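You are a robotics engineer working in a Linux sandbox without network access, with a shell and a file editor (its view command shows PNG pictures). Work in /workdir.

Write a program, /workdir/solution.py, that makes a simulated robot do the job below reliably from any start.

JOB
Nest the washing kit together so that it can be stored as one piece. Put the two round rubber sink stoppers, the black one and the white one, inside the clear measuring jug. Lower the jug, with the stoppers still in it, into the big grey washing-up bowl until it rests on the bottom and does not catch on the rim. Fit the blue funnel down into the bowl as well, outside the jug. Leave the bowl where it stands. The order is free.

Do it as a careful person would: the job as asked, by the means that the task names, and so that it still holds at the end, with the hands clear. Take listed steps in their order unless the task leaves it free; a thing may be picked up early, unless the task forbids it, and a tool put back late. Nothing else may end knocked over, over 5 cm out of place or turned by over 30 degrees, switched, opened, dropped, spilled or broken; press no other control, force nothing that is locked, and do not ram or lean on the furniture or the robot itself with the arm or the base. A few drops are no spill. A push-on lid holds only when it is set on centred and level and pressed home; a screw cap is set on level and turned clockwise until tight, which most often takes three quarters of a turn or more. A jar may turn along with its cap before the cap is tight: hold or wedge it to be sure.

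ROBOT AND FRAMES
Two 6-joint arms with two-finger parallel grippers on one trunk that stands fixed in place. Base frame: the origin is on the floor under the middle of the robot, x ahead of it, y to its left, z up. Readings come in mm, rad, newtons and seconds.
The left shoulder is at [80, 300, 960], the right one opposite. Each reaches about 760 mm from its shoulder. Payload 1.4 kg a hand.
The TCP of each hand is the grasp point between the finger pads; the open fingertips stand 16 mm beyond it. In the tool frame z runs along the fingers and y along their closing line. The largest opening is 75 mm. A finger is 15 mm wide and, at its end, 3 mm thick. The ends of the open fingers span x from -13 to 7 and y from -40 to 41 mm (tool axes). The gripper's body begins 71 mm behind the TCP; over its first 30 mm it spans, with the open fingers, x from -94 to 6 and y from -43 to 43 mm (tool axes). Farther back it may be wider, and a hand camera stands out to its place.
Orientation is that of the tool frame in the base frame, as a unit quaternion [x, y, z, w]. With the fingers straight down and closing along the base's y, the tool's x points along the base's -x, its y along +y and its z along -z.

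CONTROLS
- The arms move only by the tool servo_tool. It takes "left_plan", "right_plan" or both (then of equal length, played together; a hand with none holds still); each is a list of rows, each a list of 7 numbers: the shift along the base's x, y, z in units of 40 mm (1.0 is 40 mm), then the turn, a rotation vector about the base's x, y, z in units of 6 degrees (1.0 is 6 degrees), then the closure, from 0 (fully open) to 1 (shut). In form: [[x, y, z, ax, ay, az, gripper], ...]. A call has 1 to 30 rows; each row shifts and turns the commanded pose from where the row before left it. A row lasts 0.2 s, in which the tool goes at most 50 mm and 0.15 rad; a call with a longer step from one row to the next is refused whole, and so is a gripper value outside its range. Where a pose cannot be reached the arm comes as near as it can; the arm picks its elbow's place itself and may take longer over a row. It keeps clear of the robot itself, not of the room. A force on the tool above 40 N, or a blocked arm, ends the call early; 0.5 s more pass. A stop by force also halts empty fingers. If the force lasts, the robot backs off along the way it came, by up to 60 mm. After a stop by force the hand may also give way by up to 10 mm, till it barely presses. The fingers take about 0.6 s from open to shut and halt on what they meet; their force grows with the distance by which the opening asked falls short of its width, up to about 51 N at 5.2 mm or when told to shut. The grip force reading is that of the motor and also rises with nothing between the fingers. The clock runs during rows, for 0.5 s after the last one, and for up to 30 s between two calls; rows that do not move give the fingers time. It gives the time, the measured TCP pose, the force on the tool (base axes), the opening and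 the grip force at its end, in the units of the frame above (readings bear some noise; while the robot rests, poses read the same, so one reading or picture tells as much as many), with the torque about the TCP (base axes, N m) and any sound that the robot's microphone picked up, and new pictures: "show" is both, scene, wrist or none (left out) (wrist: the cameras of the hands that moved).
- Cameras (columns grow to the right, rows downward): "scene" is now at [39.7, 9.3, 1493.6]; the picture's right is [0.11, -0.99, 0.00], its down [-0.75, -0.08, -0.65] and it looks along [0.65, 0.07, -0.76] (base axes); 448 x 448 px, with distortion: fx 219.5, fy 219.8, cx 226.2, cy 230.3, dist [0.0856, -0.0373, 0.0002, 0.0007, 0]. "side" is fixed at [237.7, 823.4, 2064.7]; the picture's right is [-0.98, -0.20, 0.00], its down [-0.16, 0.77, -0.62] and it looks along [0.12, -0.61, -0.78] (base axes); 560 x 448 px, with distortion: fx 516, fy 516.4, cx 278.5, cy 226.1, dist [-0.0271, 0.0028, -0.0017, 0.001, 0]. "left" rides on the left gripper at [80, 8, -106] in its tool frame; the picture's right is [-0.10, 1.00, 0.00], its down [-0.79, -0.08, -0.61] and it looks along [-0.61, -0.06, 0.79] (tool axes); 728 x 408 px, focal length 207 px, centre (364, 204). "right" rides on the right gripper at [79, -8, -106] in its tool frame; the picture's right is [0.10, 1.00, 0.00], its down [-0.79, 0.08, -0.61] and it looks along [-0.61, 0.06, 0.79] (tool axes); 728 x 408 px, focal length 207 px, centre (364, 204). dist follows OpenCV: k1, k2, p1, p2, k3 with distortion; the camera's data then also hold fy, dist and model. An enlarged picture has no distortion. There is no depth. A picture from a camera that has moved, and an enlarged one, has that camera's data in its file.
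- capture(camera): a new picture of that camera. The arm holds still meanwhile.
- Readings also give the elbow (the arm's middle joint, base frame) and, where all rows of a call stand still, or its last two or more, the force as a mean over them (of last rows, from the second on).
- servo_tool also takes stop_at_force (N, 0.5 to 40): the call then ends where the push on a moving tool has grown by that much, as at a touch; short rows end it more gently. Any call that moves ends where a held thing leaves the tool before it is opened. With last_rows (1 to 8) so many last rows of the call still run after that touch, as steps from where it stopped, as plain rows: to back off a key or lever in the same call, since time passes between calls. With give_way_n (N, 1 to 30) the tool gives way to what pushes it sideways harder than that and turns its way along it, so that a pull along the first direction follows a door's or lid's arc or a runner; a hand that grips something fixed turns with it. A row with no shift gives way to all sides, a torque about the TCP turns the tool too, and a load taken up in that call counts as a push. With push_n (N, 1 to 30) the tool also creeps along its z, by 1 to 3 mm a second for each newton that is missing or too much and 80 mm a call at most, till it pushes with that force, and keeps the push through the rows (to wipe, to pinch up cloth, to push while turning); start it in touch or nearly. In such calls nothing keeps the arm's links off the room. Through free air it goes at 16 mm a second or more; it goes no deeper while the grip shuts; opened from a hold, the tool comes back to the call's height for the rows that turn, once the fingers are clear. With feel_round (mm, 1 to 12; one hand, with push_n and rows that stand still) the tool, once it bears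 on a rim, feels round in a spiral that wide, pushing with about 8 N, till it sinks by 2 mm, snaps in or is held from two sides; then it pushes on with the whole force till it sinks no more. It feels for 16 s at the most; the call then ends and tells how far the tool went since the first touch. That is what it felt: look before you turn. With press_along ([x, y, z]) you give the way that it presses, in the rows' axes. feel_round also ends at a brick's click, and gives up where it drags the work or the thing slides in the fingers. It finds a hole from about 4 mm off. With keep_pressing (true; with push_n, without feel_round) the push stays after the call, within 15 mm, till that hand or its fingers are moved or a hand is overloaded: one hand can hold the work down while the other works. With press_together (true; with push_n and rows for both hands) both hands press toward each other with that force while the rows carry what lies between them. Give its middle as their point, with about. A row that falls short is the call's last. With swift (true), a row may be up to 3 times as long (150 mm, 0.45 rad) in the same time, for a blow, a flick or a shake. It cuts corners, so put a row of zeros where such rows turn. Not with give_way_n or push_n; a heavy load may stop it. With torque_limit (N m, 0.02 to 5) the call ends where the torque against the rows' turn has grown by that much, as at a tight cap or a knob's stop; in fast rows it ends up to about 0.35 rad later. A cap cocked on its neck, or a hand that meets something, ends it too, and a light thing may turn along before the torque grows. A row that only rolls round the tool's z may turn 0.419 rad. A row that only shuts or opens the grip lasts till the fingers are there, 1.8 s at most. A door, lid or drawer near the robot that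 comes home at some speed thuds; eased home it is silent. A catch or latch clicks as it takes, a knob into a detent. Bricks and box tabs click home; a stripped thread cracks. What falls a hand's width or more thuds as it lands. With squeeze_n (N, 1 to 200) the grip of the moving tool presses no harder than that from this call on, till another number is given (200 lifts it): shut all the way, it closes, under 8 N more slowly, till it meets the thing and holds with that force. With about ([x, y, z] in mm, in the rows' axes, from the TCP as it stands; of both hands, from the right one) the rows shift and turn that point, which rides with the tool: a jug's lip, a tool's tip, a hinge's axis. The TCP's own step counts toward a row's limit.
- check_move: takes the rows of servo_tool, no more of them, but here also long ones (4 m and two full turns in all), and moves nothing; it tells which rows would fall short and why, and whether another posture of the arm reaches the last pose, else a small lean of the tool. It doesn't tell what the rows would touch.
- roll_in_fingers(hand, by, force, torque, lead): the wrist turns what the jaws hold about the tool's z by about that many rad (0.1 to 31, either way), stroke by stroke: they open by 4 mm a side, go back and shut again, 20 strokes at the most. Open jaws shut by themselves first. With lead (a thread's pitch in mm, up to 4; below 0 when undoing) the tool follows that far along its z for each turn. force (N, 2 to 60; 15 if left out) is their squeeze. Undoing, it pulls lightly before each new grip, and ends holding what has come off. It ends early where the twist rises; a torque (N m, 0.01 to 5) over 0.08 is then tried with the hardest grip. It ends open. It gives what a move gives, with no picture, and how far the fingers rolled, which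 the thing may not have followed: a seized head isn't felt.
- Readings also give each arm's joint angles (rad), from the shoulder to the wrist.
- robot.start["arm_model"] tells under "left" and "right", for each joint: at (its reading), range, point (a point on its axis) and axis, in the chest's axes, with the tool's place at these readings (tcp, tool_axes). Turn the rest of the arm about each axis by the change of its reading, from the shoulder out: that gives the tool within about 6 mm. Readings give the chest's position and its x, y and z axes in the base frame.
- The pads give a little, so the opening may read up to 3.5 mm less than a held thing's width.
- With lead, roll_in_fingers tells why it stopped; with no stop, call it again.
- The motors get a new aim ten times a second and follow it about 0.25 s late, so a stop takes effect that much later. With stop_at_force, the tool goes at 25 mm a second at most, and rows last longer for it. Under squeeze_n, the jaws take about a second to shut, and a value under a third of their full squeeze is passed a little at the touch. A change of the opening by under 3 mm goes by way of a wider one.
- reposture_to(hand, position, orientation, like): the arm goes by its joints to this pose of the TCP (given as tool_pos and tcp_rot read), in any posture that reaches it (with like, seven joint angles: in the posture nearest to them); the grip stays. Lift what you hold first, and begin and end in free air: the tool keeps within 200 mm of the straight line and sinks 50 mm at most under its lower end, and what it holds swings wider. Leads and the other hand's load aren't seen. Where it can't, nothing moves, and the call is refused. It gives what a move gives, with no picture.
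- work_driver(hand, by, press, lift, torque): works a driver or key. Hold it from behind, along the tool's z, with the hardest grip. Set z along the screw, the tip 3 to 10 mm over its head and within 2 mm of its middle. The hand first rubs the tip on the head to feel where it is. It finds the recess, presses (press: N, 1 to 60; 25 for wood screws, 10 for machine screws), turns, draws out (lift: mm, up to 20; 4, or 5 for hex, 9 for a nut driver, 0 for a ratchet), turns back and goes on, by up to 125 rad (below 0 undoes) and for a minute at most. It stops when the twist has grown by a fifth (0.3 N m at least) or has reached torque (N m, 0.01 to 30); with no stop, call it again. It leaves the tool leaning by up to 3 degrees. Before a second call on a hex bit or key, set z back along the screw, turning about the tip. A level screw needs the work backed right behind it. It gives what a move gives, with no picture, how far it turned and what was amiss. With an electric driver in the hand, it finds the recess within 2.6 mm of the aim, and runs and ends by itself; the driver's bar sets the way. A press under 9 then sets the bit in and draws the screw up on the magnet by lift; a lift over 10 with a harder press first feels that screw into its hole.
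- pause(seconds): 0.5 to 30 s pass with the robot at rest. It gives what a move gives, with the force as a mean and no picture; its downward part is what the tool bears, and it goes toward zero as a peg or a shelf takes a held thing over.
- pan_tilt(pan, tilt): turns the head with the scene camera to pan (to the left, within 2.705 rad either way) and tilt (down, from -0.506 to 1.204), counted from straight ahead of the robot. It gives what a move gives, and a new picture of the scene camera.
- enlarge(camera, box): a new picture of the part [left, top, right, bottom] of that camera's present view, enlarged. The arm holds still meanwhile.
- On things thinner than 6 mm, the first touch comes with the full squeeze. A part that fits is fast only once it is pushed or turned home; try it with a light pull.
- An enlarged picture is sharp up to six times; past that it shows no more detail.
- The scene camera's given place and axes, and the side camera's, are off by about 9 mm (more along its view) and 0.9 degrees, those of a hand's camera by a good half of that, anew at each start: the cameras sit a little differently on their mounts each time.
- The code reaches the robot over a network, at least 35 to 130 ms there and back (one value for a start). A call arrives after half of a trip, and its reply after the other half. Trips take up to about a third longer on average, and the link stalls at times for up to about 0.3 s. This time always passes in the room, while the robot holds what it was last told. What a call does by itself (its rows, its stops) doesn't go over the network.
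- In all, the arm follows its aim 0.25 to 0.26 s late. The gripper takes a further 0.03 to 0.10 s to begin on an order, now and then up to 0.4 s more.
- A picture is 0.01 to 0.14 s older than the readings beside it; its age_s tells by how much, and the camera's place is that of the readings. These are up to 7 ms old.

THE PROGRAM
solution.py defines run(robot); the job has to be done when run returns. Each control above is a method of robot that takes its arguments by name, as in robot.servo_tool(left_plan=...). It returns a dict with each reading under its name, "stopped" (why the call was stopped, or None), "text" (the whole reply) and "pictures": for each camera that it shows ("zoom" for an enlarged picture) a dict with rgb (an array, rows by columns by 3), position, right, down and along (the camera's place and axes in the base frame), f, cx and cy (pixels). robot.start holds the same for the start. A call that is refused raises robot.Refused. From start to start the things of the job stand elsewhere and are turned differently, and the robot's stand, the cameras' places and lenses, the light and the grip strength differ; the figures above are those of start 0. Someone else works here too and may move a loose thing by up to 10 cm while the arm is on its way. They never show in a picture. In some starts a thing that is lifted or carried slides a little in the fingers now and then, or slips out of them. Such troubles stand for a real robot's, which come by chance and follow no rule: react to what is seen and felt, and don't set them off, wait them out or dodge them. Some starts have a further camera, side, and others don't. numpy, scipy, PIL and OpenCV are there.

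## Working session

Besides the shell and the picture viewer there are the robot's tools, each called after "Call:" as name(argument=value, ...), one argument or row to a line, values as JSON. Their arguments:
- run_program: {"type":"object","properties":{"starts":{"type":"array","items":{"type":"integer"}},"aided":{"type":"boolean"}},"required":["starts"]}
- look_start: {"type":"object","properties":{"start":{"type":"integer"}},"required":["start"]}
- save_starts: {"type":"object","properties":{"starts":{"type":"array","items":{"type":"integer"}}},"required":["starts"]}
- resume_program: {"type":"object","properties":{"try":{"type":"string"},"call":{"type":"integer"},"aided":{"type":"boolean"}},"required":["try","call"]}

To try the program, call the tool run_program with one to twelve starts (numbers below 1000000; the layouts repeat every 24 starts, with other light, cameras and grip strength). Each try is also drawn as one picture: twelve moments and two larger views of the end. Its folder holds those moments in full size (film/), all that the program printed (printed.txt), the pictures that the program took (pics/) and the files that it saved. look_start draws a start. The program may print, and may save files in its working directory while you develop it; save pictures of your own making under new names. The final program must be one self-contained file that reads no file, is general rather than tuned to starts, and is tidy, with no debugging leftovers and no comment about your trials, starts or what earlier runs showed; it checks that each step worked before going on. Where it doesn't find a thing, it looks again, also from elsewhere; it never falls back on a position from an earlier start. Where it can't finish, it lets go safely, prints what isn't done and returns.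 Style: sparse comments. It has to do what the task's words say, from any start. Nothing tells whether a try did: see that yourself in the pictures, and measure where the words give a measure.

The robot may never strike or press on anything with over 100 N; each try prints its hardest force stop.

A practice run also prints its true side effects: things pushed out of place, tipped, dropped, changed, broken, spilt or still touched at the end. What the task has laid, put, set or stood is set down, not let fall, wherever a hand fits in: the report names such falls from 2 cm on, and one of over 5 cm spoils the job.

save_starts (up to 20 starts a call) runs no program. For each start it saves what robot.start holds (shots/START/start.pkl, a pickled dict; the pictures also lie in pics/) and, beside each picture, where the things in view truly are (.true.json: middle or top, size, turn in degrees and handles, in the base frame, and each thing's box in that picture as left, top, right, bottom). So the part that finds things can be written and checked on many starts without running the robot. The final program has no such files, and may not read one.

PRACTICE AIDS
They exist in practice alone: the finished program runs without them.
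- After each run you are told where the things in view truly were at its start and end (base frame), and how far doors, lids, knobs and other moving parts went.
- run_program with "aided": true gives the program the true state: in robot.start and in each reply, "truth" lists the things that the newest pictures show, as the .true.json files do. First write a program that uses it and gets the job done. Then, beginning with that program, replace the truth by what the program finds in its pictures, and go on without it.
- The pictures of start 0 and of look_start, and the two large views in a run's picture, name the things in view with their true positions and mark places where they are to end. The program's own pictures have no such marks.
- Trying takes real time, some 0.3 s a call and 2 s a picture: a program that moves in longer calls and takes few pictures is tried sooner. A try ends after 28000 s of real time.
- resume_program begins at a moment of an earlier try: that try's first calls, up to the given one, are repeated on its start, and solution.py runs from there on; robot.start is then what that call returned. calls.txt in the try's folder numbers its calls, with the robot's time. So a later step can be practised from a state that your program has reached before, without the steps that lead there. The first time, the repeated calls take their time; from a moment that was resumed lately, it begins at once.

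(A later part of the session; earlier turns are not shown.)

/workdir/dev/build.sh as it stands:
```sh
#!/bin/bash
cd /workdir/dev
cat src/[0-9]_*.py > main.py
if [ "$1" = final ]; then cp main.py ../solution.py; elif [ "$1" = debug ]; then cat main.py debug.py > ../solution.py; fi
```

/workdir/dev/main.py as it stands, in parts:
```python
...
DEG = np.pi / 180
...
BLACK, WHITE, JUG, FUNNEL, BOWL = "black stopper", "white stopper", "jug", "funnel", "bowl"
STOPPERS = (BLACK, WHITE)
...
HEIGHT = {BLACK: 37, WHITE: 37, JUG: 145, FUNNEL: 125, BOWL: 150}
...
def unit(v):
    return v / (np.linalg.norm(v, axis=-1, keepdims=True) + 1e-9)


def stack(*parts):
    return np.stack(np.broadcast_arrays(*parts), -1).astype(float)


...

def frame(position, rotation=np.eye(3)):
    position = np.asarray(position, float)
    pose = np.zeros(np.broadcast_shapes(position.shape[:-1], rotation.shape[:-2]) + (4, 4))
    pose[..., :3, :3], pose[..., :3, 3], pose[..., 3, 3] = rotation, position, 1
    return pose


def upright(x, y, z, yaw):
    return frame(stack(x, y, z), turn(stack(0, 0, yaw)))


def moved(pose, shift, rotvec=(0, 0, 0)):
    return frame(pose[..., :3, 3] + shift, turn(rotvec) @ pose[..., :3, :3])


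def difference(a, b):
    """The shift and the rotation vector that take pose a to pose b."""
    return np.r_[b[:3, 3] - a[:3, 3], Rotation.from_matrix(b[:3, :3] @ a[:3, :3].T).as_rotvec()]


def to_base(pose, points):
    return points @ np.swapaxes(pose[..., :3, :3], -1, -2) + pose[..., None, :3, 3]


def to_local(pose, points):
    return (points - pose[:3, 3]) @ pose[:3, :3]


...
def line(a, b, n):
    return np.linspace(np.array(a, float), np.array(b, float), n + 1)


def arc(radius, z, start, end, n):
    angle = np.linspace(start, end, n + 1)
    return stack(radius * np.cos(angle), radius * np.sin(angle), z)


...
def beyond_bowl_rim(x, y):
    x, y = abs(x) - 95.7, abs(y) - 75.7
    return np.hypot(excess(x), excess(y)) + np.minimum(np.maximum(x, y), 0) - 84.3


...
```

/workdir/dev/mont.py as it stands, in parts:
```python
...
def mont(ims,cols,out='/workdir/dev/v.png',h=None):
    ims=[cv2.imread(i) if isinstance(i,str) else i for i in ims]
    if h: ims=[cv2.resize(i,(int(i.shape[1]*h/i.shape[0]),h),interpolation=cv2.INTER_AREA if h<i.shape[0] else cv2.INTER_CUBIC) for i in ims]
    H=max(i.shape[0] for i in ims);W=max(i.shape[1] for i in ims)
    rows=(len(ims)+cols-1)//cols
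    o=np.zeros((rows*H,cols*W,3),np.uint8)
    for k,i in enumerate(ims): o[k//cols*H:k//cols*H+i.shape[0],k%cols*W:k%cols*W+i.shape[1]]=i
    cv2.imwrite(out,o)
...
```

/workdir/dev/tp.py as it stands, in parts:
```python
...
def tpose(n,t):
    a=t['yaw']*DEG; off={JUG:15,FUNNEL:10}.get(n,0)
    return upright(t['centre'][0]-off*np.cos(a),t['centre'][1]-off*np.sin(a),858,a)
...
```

View /workdir/dev/v.png

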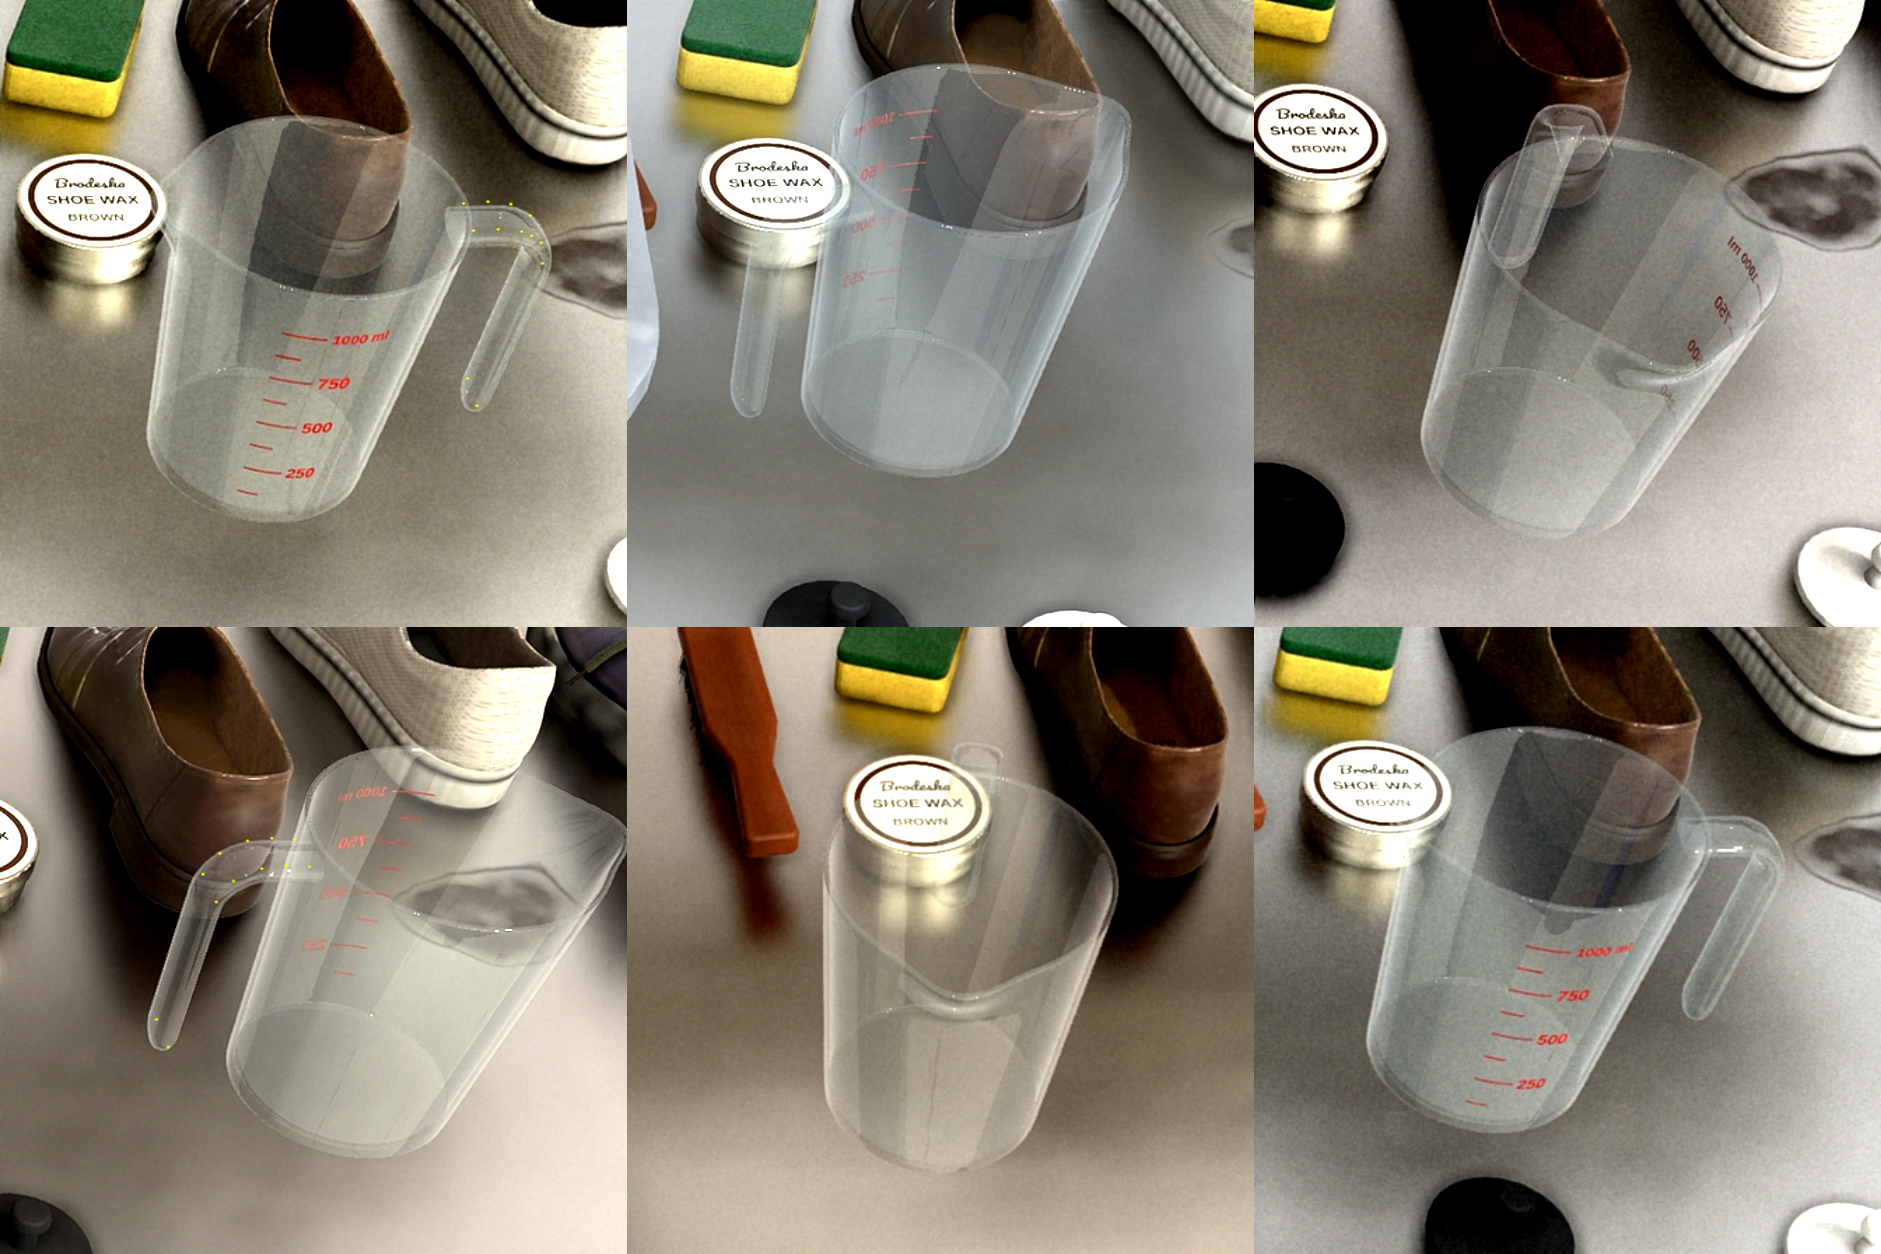

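```bash
cd /workdir/dev/src && cat > 2_vision.py <<'E'


# Outlines, as short pieces (n, 2, 3) in a thing's frame, seen from a point in that frame

def pieces(*lines):
    return np.vstack([np.stack([points[:-1], points[1:]], 1) for points in lines])


def limb_angle(eye, r0, z0, r1, z1):
    radius = r0 + (r1 - r0) / (z1 - z0) * (eye[2] - z0)
    return np.arccos(np.clip(radius / (np.hypot(*eye[:2]) + 1e-9), -1, 1))


def limbs(eye, r0, z0, r1, z1, n):
    near, half = np.arctan2(eye[1], eye[0]), limb_angle(eye, r0, z0, r1, z1)
    return [line(a, b, n) for a, b in zip(arc(r0, z0, near - half, near + half, 1),
                                          arc(r1, z1, near - half, near + half, 1))]


def stopper_outline(eye):
    near, half = np.arctan2(eye[1], eye[0]), limb_angle(eye, 31, 0, 31, 1)
    return pieces(arc(30.7, 8.9, near - half, near + half, 18), arc(30.7, 12.7, near + half, near + 2.7, 8),
                  arc(30.7, 12.7, near - 2.7, near - half, 8), arc(8.6, 36.5, near + 1.3, near + 5, 8),
                  arc(8.6, 31.6, near - 1.5, near + 1.5, 6))


def funnel_outline(eye):
    near, half = np.arctan2(eye[1], eye[0]), limb_angle(eye, 57, 0, 57, 1)
    cone = limb_angle(eye, 50, 15, 13.5, 65)
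    return pieces(arc(57.5, 0, near - half, near + half, 24), arc(57.5, 6.4, near + half, near + cone, 3),
                  arc(57.5, 6.4, near - cone, near - half, 3), *limbs(eye, 50, 15, 13.5, 65, 10),
                  *limbs(eye, 7.7, 85, 6.1, 122, 7), arc(6.1, 125, near + 1.6, near + 4.7, 4))


def jug_outline(eye):
    near, half = np.arctan2(eye[1], eye[0]), limb_angle(eye, 50.7, 5, 58.2, 115)
    angle = np.r_[-np.pi:-2.6:9j, np.linspace(-2.6, 2.6, 40)[1:-1], 2.6:np.pi:9j]
    radius = 59.5 + 12 * np.exp(-((np.pi - abs(angle)) / 0.31) ** 2)
    across = unit(np.array([-eye[1], eye[0] - 95, 0]))
    edge = np.sign(across) * [1, 6.7, 0] + 3 * across
    handle = [line([92.8, 0, 45], [95.2, 0, 110], 7) + k * edge for k in (-1, 1)]
    handle += [line([63, 9.7 * k, 0], [81, 9.7 * k, 0], 4) + [0, 0, 131 - 2.5 * k * np.sign(eye[1])]
               for k in (-1, 1)]
    return pieces(stack(radius * np.cos(angle), radius * np.sin(angle), 144.5),
                  arc(50.5, 0, near - half + 0.15, near + half - 0.15, 20), arc(47.8, 4, near + 2, near + 4.3, 8),
                  *limbs(eye, 50.7, 5, 58.2, 115, 14), *handle)


def bowl_edge(inset, z):
    corners = [arc(84.3 - inset, z, k * np.pi / 2, (k + 1) * np.pi / 2, 8) + [95.7 * sx, 75.7 * sy, 0]
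               for k, (sx, sy) in enumerate(((1, 1), (-1, 1), (-1, -1), (1, -1)))]
    return pieces(*corners, *(line(corners[k - 1][-1], corners[k][0], 9) for k in range(4)))


def bowl_outline(eye):
    rim = bowl_edge(0, 150)
    outward = np.cross(unit(rim[:, 1] - rim[:, 0]), [0, 0, 1])
    facing = (unit((eye - rim[:, 0]) * [1, 1, 0]) * outward).sum(1)
    return np.vstack([rim[facing < -0.1], bowl_edge(0, 141)[facing > 0.2], bowl_edge(17.5, 150),
                      bowl_edge(40, 1)[facing > 0.4]])


def finger_outline(opening):
    z = np.array([9.8, -1.2, -11.2, -18.2, -27.2, -37.2, -48.2])
    thickness = np.array([2.57, 4.65, 6.4, 8.76, 12.8, 16.9, 21.7])
    lines, w = [], opening / 2
    for k in (-1, 1):
        back = stack(7, k * (w + thickness), z)
        lines += [line(a, b, 3) for a, b in zip(back, back[1:])]
        lines += [line([-4, k * (w - 1.54), 8.8], [-40, k * (w + 1.27), -25.2], 12),
                  line([7, k * (w + 0.2), 12.8], [7, k * (w + 2), 12.8], 2)]
    return pieces(*lines)


def hand_blocks(opening):
    """Convex lumps, as corner points in the tool frame, that block the hand camera's view."""
    finger = np.array([[7, 0, 13], [7, 3, 13], [-3, -1, 13], [7, 7, -11], [7, 22, -48], [7, 27, -62],
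                       [7, 0, -62], [-45, 0, -25], [-88, 0, -62], [-88, 27, -62]])
    body = np.array([[x, y, z] for x in (6, -94) for y in (-52, 52) for z in (-55, -110)])
    return [(finger + [0, opening / 2, 0]) * [1, k, 1] for k in (-1, 1)] + [body]


OUTLINE = {BLACK: stopper_outline, WHITE: stopper_outline, FUNNEL: funnel_outline, JUG: jug_outline,
           BOWL: bowl_outline}


# Pictures

def camera_pose(picture):
    return frame(picture["position"], np.array([picture["right"], picture["down"], picture["along"]]).T)


def blur(image, sigma):
    return cv2.GaussianBlur(image, (0, 0), sigma)


def sample(image, pixels):
    grid = pixels.reshape(-1, pixels.shape[-2], 2).astype(np.float32)
    return cv2.remap(image, grid, None, cv2.INTER_LINEAR).reshape(pixels.shape[:-1] + image.shape[2:])


class View:
    """A picture without distortion, its camera's pose, and which parts of it are unobstructed."""

    def __init__(self, picture, pose):
        self.rgb = picture["rgb"].astype(np.float32)
        self.pose, self.focal = pose, picture["f"]
        self.middle = np.array([picture["cx"], picture["cy"]]) - 0.5
        self.free = np.pad(np.ones(np.subtract(self.rgb.shape[:2], 8), np.float32), 4)
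        self.bowl = None

    def project(self, points):
        local = to_local(self.pose, points)
        return np.clip(self.middle + self.focal * local[..., :2] / np.maximum(local[..., 2:], 0.01), -1e4, 1e4)

    def scale(self, point):
        """The mm that a pixel spans at a point."""
        return max(to_local(self.pose, point)[2], 60) / self.focal

    def block(self, points):
        hull = cv2.convexHull(self.project(points).astype(np.int32))
        cv2.fillConvexPoly(self.free, hull, 0)
        cv2.polylines(self.free, [hull], True, 0, int(self.focal / 40) + 1)

    def shows(self, points):
        shown = sample(self.free, self.project(points)) > 0.5
        if self.bowl is not None:
            local, eye = to_local(self.bowl, points), to_local(self.bowl, self.pose[:3, 3])
            share = np.clip((150 - local[..., 2:]) / np.maximum(eye[2] - local[..., 2:], 1), 0, 1)
            start, crossing = (beyond_bowl_rim(p[..., 0], p[..., 1]) for p in (local, local + share * (eye - local)))
            shown &= (local[..., 2] > 150) | np.where(start < -17, crossing < -19, crossing > 2)
        return shown

    def colours(self, pose, points):
        points = to_base(pose, points)
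        return sample(self.rgb, self.project(points))[self.shows(points)]


class Edges:
    """Matches an outline to the edges in a view."""

    def __init__(self, view, outline, blue=False):
        self.view, self.outline = view, outline
        self.grey = view.rgb[..., 2] - view.rgb[..., 0] if blue else view.rgb.mean(2)
        self.slopes = {}

    def slope(self, sigma):
        """The picture's gradient at one scale, in units of its noise."""
        if sigma not in self.slopes:
            band = blur(self.grey, sigma) - blur(self.grey, 4 * sigma)
            gradient = np.dstack(np.gradient(band)[::-1])
            self.slopes[sigma] = gradient / np.float32(5 * np.percentile(abs(gradient), 30) + 0.2 / sigma)
        return self.slopes[sigma]

    def shape(self, pose):
        return self.outline(to_local(pose, self.view.pose[:3, 3]))

    def trace(self, pose, shape):
        a, b = to_base(pose, shape[:, 0]), to_base(pose, shape[:, 1])
        u, v = self.view.project(a), self.view.project(b)
        return (a + b) / 2, (u + v) / 2, v - u, unit(v - u)[..., ::-1] * [1, -1]

    def score(self, pose, shape, sigma, slack=(0,)):
        """The share of the visible outline that lies on an edge of the right direction."""
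        points, pixels, _, normal = self.trace(pose, shape)
        support = 0
        for offset in slack:
            gradient = sample(self.slope(sigma), pixels + offset * normal)
            across = (gradient * normal).sum(-1) ** 2
            support = np.maximum(support, across / (12 * (gradient**2).sum(-1) - 11 * across + 1))
        shown = self.view.shows(points)
        return (support * shown).sum(-1) / np.maximum(shown.sum(-1), 0.4 * len(shape))

    def fit(self, pose, spread, reach):
        """Draws the outline onto edges up to reach pixels away. Gives the pose and its covariance."""
        origin, prior = pose, np.diag(1 / np.square(spread))
        offsets = np.arange(-reach - 3, reach + 3.1, 0.5)
        along = np.linspace(-0.4, 0.4, 5)[:, None, None, None]
        for width in np.geomspace(max(reach / 2, 1.5), 1, 6):
            points, pixels, tangent, normal = self.trace(pose, self.shape(pose))
            grid = pixels[:, None] + normal[:, None] * offsets[:, None]
            profile = sample(self.grey, grid + tangent[:, None] * along).mean(0)
            edge = 2 * abs(gaussian_filter1d(profile, 1.6, axis=1, order=1))
            peak = (edge == maximum_filter(edge, (1, 3))) & (sample(self.view.free, grid) > 0.5)
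            strength = peak * self.view.shows(points)[:, None] * edge**2 / (edge**2 + 3) * np.sqrt(edge / (edge + 10))
            shifts = self.view.project(points + np.eye(3)[:, None]) - self.view.project(points)
            gain = (shifts * normal).sum(-1).T
            jacobian = np.hstack([gain, np.cross(points - pose[:3, 3], gain)])
            step, drift = np.zeros(6), difference(origin, pose)
            for _ in range(5):
                weight = strength * np.exp(-0.5 * ((offsets - (jacobian @ step)[:, None]) / width) ** 2)
                mass = weight.sum(1)
                weighted = jacobian.T * mass / (mass + 0.08) / width**2
                information = weighted @ jacobian + prior
                step = np.linalg.solve(information, weighted @ (weight @ offsets / (mass + 1e-9)) - prior @ drift)
            pose = moved(pose, step[:3], step[3:])
        return pose, np.linalg.inv(information)

    def scan(self, pose, span, step, count, round_part=False):
        """The best-matching places in the level square about a pose."""
        steps = np.arange(-span, span + 0.1, step)
        shifts = stack(steps[:, None], steps, 0)
        shape, spin = self.shape(pose), np.zeros(shifts.shape[:2])
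        if round_part:
            shape = shape[np.hypot(*shape[:, 0, :2].T) < 61]
            ray = self.view.pose[:3, 3] - pose[:3, 3]
            spin = np.arctan2(ray[1] - shifts[..., 1], ray[0] - shifts[..., 0]) - np.arctan2(ray[1], ray[0])
        poses = moved(pose, shifts, stack(0, 0, spin))
        sigma = round(max(1.2, 0.8 * step / self.view.scale(pose[:3, 3])), 1)
        scores = np.array([self.score(row, shape, sigma) for row in poses])
        peaks = scores == maximum_filter(scores, 5)
        return poses[peaks][np.argsort(-scores[peaks])[:count]]


def blueness(colours):
    return (colours[..., 2] - colours[..., :2].max(-1)) / (colours[..., 2] + 10)


def looks_like(view, name, pose):
    if name == FUNNEL:
        colours = view.colours(pose, np.vstack([arc(12, z, 0, 6, 6) for z in (15, 30, 45)]))
        return len(colours) > 0 and np.median(blueness(colours)) > 0.2
    if name in STOPPERS:
        disc, around = (view.colours(pose, np.vstack([arc(r, 12, 0, 6.2, 30) for r in radii]))
                        for radii in ((14, 19, 24), (44, 52)))
        if min(len(disc), len(around)) < 8:
            return False
        low, level, high = np.percentile(disc.mean(1), [25, 50, 75])
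        ratio = level / (np.median(around) + 1)
        plain = np.ptp(np.median(disc, 0)) < 0.25 * level + 6 and high - low < 0.3 * level + 8
        return plain and (ratio < 0.9 if name == BLACK else ratio > 1.1)
    return True


def best_turn(edges, name, pose):
    """Turns a thing about its axis till its handle, its tab or its sides match."""
    angles = np.arange(0, 2 * np.pi, 2 * DEG)
    poses = pose @ upright(0, 0, 0, angles)
    if name == FUNNEL:
        tabs = to_base(poses, np.array([[66, 0, 2.0], [71, 0, 2]]))
        blue = (blueness(sample(edges.view.rgb, edges.view.project(tabs))) > 0.3).all(1)
        blue = gaussian_filter1d(np.where(edges.view.shows(tabs).all(1), blue, 0.6), 3, mode="wrap")
        away = np.linalg.norm(tabs[:, 0] - edges.view.pose[:3, 3], axis=1)
        return poses[np.argmax(blue - 0.6 * np.maximum(np.roll(blue, 12), np.roll(blue, -12)) + away / 5000)]
    sigma = round(max(1.0, 0.8 / edges.view.scale(pose[:3, 3])), 1)
    return max(poses, key=lambda p: edges.score(p, edges.shape(p), sigma, (-sigma, 0, sigma)))


def detect(view, name, guess, span, spread, any_turn=False):
    """The best match of a thing within span of a guess: its score, pose and covariance."""
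    edges = Edges(view, OUTLINE[name], blue=name == FUNNEL)
    scale = view.scale(to_base(guess, np.array([0, 0, HEIGHT[name] / 2]))[0])
    step = (6.0 if name == BOWL else 2.5) * (1 if span > 40 else 0.7)
    reach = np.clip((4 * step if name == BOWL else 2 * step) / scale, 5, 18)
    if name == BOWL and any_turn:
        starts = [edges.scan(guess @ upright(0, 0, 0, yaw), span, step, 1)[0] for yaw in np.arange(15) * 12 * DEG]
    else:
        starts = list(edges.scan(guess, span, step, 8 if span > 40 else 3, name != BOWL and any_turn))
    best = (0, guess, None)
    for pose in starts + [guess] * (not any_turn):
        pose, covariance = edges.fit(pose, spread, reach)
        if not looks_like(view, name, pose):
            continue
        if any_turn and name in (JUG, FUNNEL):
            pose, covariance = edges.fit(best_turn(edges, name, pose), spread, reach / 2)
        sigma = round(max(1.0, 0.4 / scale), 1)
        score = edges.score(pose, edges.shape(pose), sigma, (-sigma, 0, sigma))
        if score > best[0]:
            best = (score, pose, covariance)
    return best


def camera_offset(view, opening):
    """How far from their true place a hand's camera sees its fingers, and how well they match."""
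    edges = Edges(view, lambda eye: finger_outline(opening))
    poses = [edges.fit(edges.scan(frame([0, 0, z]), 14, 1, 1)[0], [6, 6, 6, 0.007, 0.007, 0.007],
                       view.focal / 30)[0] for z in (-8, 0, 8)]
    scores = edges.score(np.array(poses), finger_outline(opening), 1.0)
    return poses[scores.argmax()][:3, 3], scores.max()
E
cd .. && ./build.sh && cat > tv.py <<'E'
import sys,time,pickle
from main import *; from common import truth,start; from tp import tpose,N; from mont import mont
np.set_printoptions(precision=1,suppress=True,linewidth=220)
def draw(view,name,pose,im=None,col=(0,255,255)):
    if im is None:
        im=(255*(view.rgb[:,:,::-1]/255.)**.75); im[view.free<.5,2]+=25; im=np.clip(im,0,255).astype(np.uint8).copy()
    e=Edges(view,OUTLINE[name]); P,U,_,_=e.trace(pose,e.shape(pose))
    for p in U[view.shows(P)]: cv2.circle(im,tuple(np.round(p*16).astype(int)),12,col,-1,cv2.LINE_AA,4)
    return im
def dd(a,b):
    d=difference(a,b); d[3:]/=DEG; return d
if __name__=='__main__':
  for s in map(int,sys.argv[1:]):
    log=pickle.load(open(f'../runs/005_start{s}/log.pkl','rb'))
    over=[l for l in log if l[1]=='over']
    for k,name in N.items():
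        t=time.time(); out=''
        cam,tag,r,p,T=[l for l in log if l[1]==k][0]; tp=tpose(name,T[k])
        for (cam,tag,r,p,_),y in zip(over,(-340,30,380)):
            if name==BOWL and y!=30: continue
            v=View(p,camera_pose(p))
            sc,pose,cov=detect(v,name,upright(600,y,858,0),150 if name==BOWL else 240,[30,30,8,.015,.015,.2],True)
            out+=' | %.2f %4.0f'%(sc,np.linalg.norm(pose[:3,3]-tp[:3,3]))
        t1=time.time()-t
        cam,tag,r,p,T=[l for l in log if l[1]==k][0]; v=View(p,camera_pose(p))
        sc,pose,cov=detect(v,name,upright(*tp[:3,3],0),35,[30,30,8,.015,.015,.2],True)
        print(s,'%6s'%k,out,' || %.2f'%sc,dd(tp,pose),'t %.1f %.1f'%(t1,time.time()-t-t1))
E
export OMP_NUM_THREADS=1 OPENBLAS_NUM_THREADS=1; (python tv.py 1 4 5 6 > a.txt 2>&1 & python tv.py 8 10 12 14 19 > b.txt 2>&1; wait); cat a.txt b.txt
```

```text
1  black  | 0.76    8 | 0.80    7 | 0.39  745  || 0.79 [ -4.9  -0.9  -6.1  -0.1  -0.2 142.9] t 1.5 0.1
1  white  | 0.86   11 | 0.76  340 | 0.00  788  || 0.86 [  -3.6   -0.4   -7.6   -0.    -0.3 -178.3] t 1.2 0.1
1    jug  | 0.66   10 | 0.45  119 | 0.50  887  || 0.69 [  0.4  -3.2 -10.5   0.2   0.4  -0.1] t 3.9 0.3
1 funnel  | 0.00  723 | 0.00  356 | 0.83   14  || 0.80 [  0.3  -1.6 -11.8  -0.1  -0.  122.2] t 1.5 0.1
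1   bowl  | 0.76   12  || 0.77 [  -0.5   -2.   -11.9   -0.1    0.1 -179.9] t 1.2 0.4
4  black  | 0.77   11 | 0.79   12 | 0.50  684  || 0.84 [   3.    -1.2    4.4   -0.2   -0.9 -146.9] t 1.1 0.1
4  white  | 0.87   15 | 0.31  631 | 0.29  623  || 0.88 [   6.7    0.1    7.6   -0.7   -1.1 -127.1] t 1.0 0.1
4    jug  | 0.71    9 | 0.40  177 | 0.45  883  || 0.77 [10.3 -1.6  1.8 -0.8  0.4  0.9] t 3.8 0.3
4 funnel  | 0.00  739 | 0.00  370 | 0.93   13  || 0.93 [  0.2  -0.6 -10.6  -0.9  -0.1  -1.4] t 1.5 0.1
4   bowl  | 0.82    9  || 0.79 [ 5.  -0.2 -6.5 -0.6  0.1  1.2] t 1.2 0.4
5  black  | 0.78   23 | 0.79   22 | 0.29  648  || 0.81 [10.4 13.4  5.   0.  -0.4 -4.6] t 1.0 0.1
5  white  | 0.89   19 | 0.25  527 | 0.42  700  || 0.91 [15.2 12.3  1.3 -0.5 -0.4 28.8] t 1.0 0.1
5    jug  | 0.74   21 | 0.42  119 | 0.42  894  || 0.76 [17.1 12.1  1.8 -0.3 -0.3 -0.9] t 3.8 0.3
5 funnel  | 0.00  742 | 0.00  372 | 0.93   21  || 0.94 [11.4 12.6 -3.8 -0.3 -0.6  1. ] t 1.5 0.1
5   bowl  | 0.86   20  || 0.84 [  14.8   12.5   -1.7    1.    -0.5 -179.4] t 1.2 0.4
6  black  | 0.77    8 | 0.80    6 | 0.40  655  || 0.70 [-4.2  6.  -1.3  0.   0.1 85.4] t 1.0 0.1
6  white  | 0.87    9 | 0.65  350 | 0.36  762  || 0.80 [  -6.4    8.3    0.5   -0.7   -0.2 -179.1] t 1.0 0.1
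6    jug  | 0.64    6 | 0.38  105 | 0.53  898  || 0.62 [ 0.   2.5 -5.7 -0.   0.7 -0.5] t 3.8 0.3
6 funnel  | 0.00  789 | 0.00  426 | 0.89   10  || 0.89 [  2.5   6.8  -5.8   0.1  -0.  160.2] t 1.5 0.1
6   bowl  | 0.73    8  || 0.76 [  0.    5.2  -5.7   0.3  -0.2 179.9] t 1.2 0.4
8  black  | 0.78   24 | 0.35  506 | 0.42  657  || 0.82 [ -11.3  -13.2  -14.5   -1.7   -0.6 -161.1] t 1.5 0.1
8  white  | 0.88   24 | 0.50  711 | 0.44  710  || 0.91 [ -9.8 -13.6 -14.7  -1.7   0.3 -86.3] t 1.5 0.1
8    jug  | 0.67   27 | 0.40  559 | 0.39  561  || 0.69 [ -4.4 -17.6 -22.1  -0.8   1.7  -0.4] t 5.0 0.3
8 funnel  | 0.00  640 | 0.95   37 | 0.94   37  || 0.92 [ -0.3 -15.9 -31.5  -0.8   1.3  -0.5] t 1.5 0.1
8   bowl  | 0.85   33  || 0.65 [-38.  -24.5  -2.4   4.7   1.  179.8] t 1.2 0.4
10  black  | 0.77   14 | 0.00  253 | 0.00  601  || 0.83 [ -8.4  -8.3  -1.1  -0.3  -0.7 146.6] t 1.0 0.1
10  white  | 0.87   14 | 0.29  311 | 0.44  847  || 0.90 [ -11.9   -6.1   -1.6   -0.     0.3 -159.3] t 1.1 0.1
10    jug  | 0.74   17 | 0.39  201 | 0.42  865  || 0.75 [ -8.3 -13.5  -4.4   0.4   0.1  -1.6] t 3.8 0.3
10 funnel  | 0.00  722 | 0.00  352 | 0.93   16  || 0.93 [11.4 -9.8 -2.1  0.3 -0.5  0. ] t 1.5 0.1
10   bowl  | 0.85   12  || 0.84 [  1.8 -11.7  -4.   -0.3  -0.5 178.7] t 1.2 0.4
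12  black  | 0.82   11 | 0.81   11 | 0.43  701  || 0.77 [ -10.1   -3.9   -2.4    0.1    0.1 -173.8] t 1.0 0.1
12  white  | 0.85   11 | 0.77  327 | 0.00  741  || 0.88 [ -7.   -2.4  -3.2  -0.4   0.5 -12.9] t 1.0 0.1
12    jug  | 0.64   10 | 0.66    9 | 0.46  759  || 0.68 [-4.3 -4.  -8.1 -0.2  0.8  2.6] t 3.8 0.3
12 funnel  | 0.00  812 | 0.00  454 | 0.00  171  || 0.14 [-29.4   4.9   2.5  -0.6   0.6 122.2] t 1.4 0.1
12   bowl  | 0.64   53  || 0.75 [  -8.8   -3.5  -10.2   -0.4   -0.1 -179.4] t 1.2 0.4
14  black  | 0.77    4 | 0.00  293 | 0.00  638  || 0.79 [-14.3   5.8  13.2   0.6  -0.4  12.8] t 1.0 0.1
14  white  | 0.86    6 | 0.50  785 | 0.49  779  || 0.90 [-13.5   6.4  10.8   0.1  -0.3 120.6] t 1.1 0.1
14    jug  | 0.75   16 | 0.34  451 | 0.40  945  || 0.81 [-10.2   4.9  10.3   0.8   0.1  -0.8] t 3.9 0.3
14 funnel  | 0.00  649 | 0.00  284 | 0.93   18  || 0.96 [-12.2   4.9  16.2   0.6  -0.4  11.2] t 1.5 0.1
14   bowl  | 0.85   17  || 0.81 [ -11.6    4.7   12.2    0.1    1.  -179.8] t 1.2 0.4
19  black  | 0.74   15 | 0.00  321 | 0.32  762  || 0.74 [  3.4  11.8  -2.9   0.7   0.  -30.9] t 1.0 0.1
19  white  | 0.86   14 | 0.42  746 | 0.49  744  || 0.88 [   4.7   11.7   -6.     0.2    0.4 -158. ] t 1.0 0.1
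19    jug  | 0.62   13 | 0.44  116 | 0.39  875  || 0.66 [ 8.9  8.4 -6.8  0.4  0.1 -0.2] t 3.7 0.3
19 funnel  | 0.00  656 | 0.00  288 | 0.92   17  || 0.90 [  9.3  10.3  -2.7  -0.5  -0.9 151.5] t 1.4 0.1
19   bowl  | 0.73   14  || 0.73 [ 7.9  9.9 -5.4  0.8 -0.1  0.2] t 1.2 0.4
```

```bash
cd /workdir/dev; cat > t8.py <<'E'
from tv import *
ims=[]
for s,k in ((1,'funnel'),(6,'funnel'),(19,'funnel'),(12,'funnel'),(6,'jug'),(19,'jug'),(6,'black'),(19,'bowl')):
    log=pickle.load(open(f'../runs/005_start{s}/log.pkl','rb')); name=N[k]
    cam,tag,r,p,T=[l for l in log if l[1]==k][0]; v=View(p,camera_pose(p)); tp=tpose(name,T[k])
    sc,pose,cov=detect(v,name,upright(*tp[:3,3],0),35,[30,30,8,.015,.015,.2],True)
    ims.append(draw(v,name,pose))
mont(ims,4)
E
python t8.py
```

```text
(no output)
```

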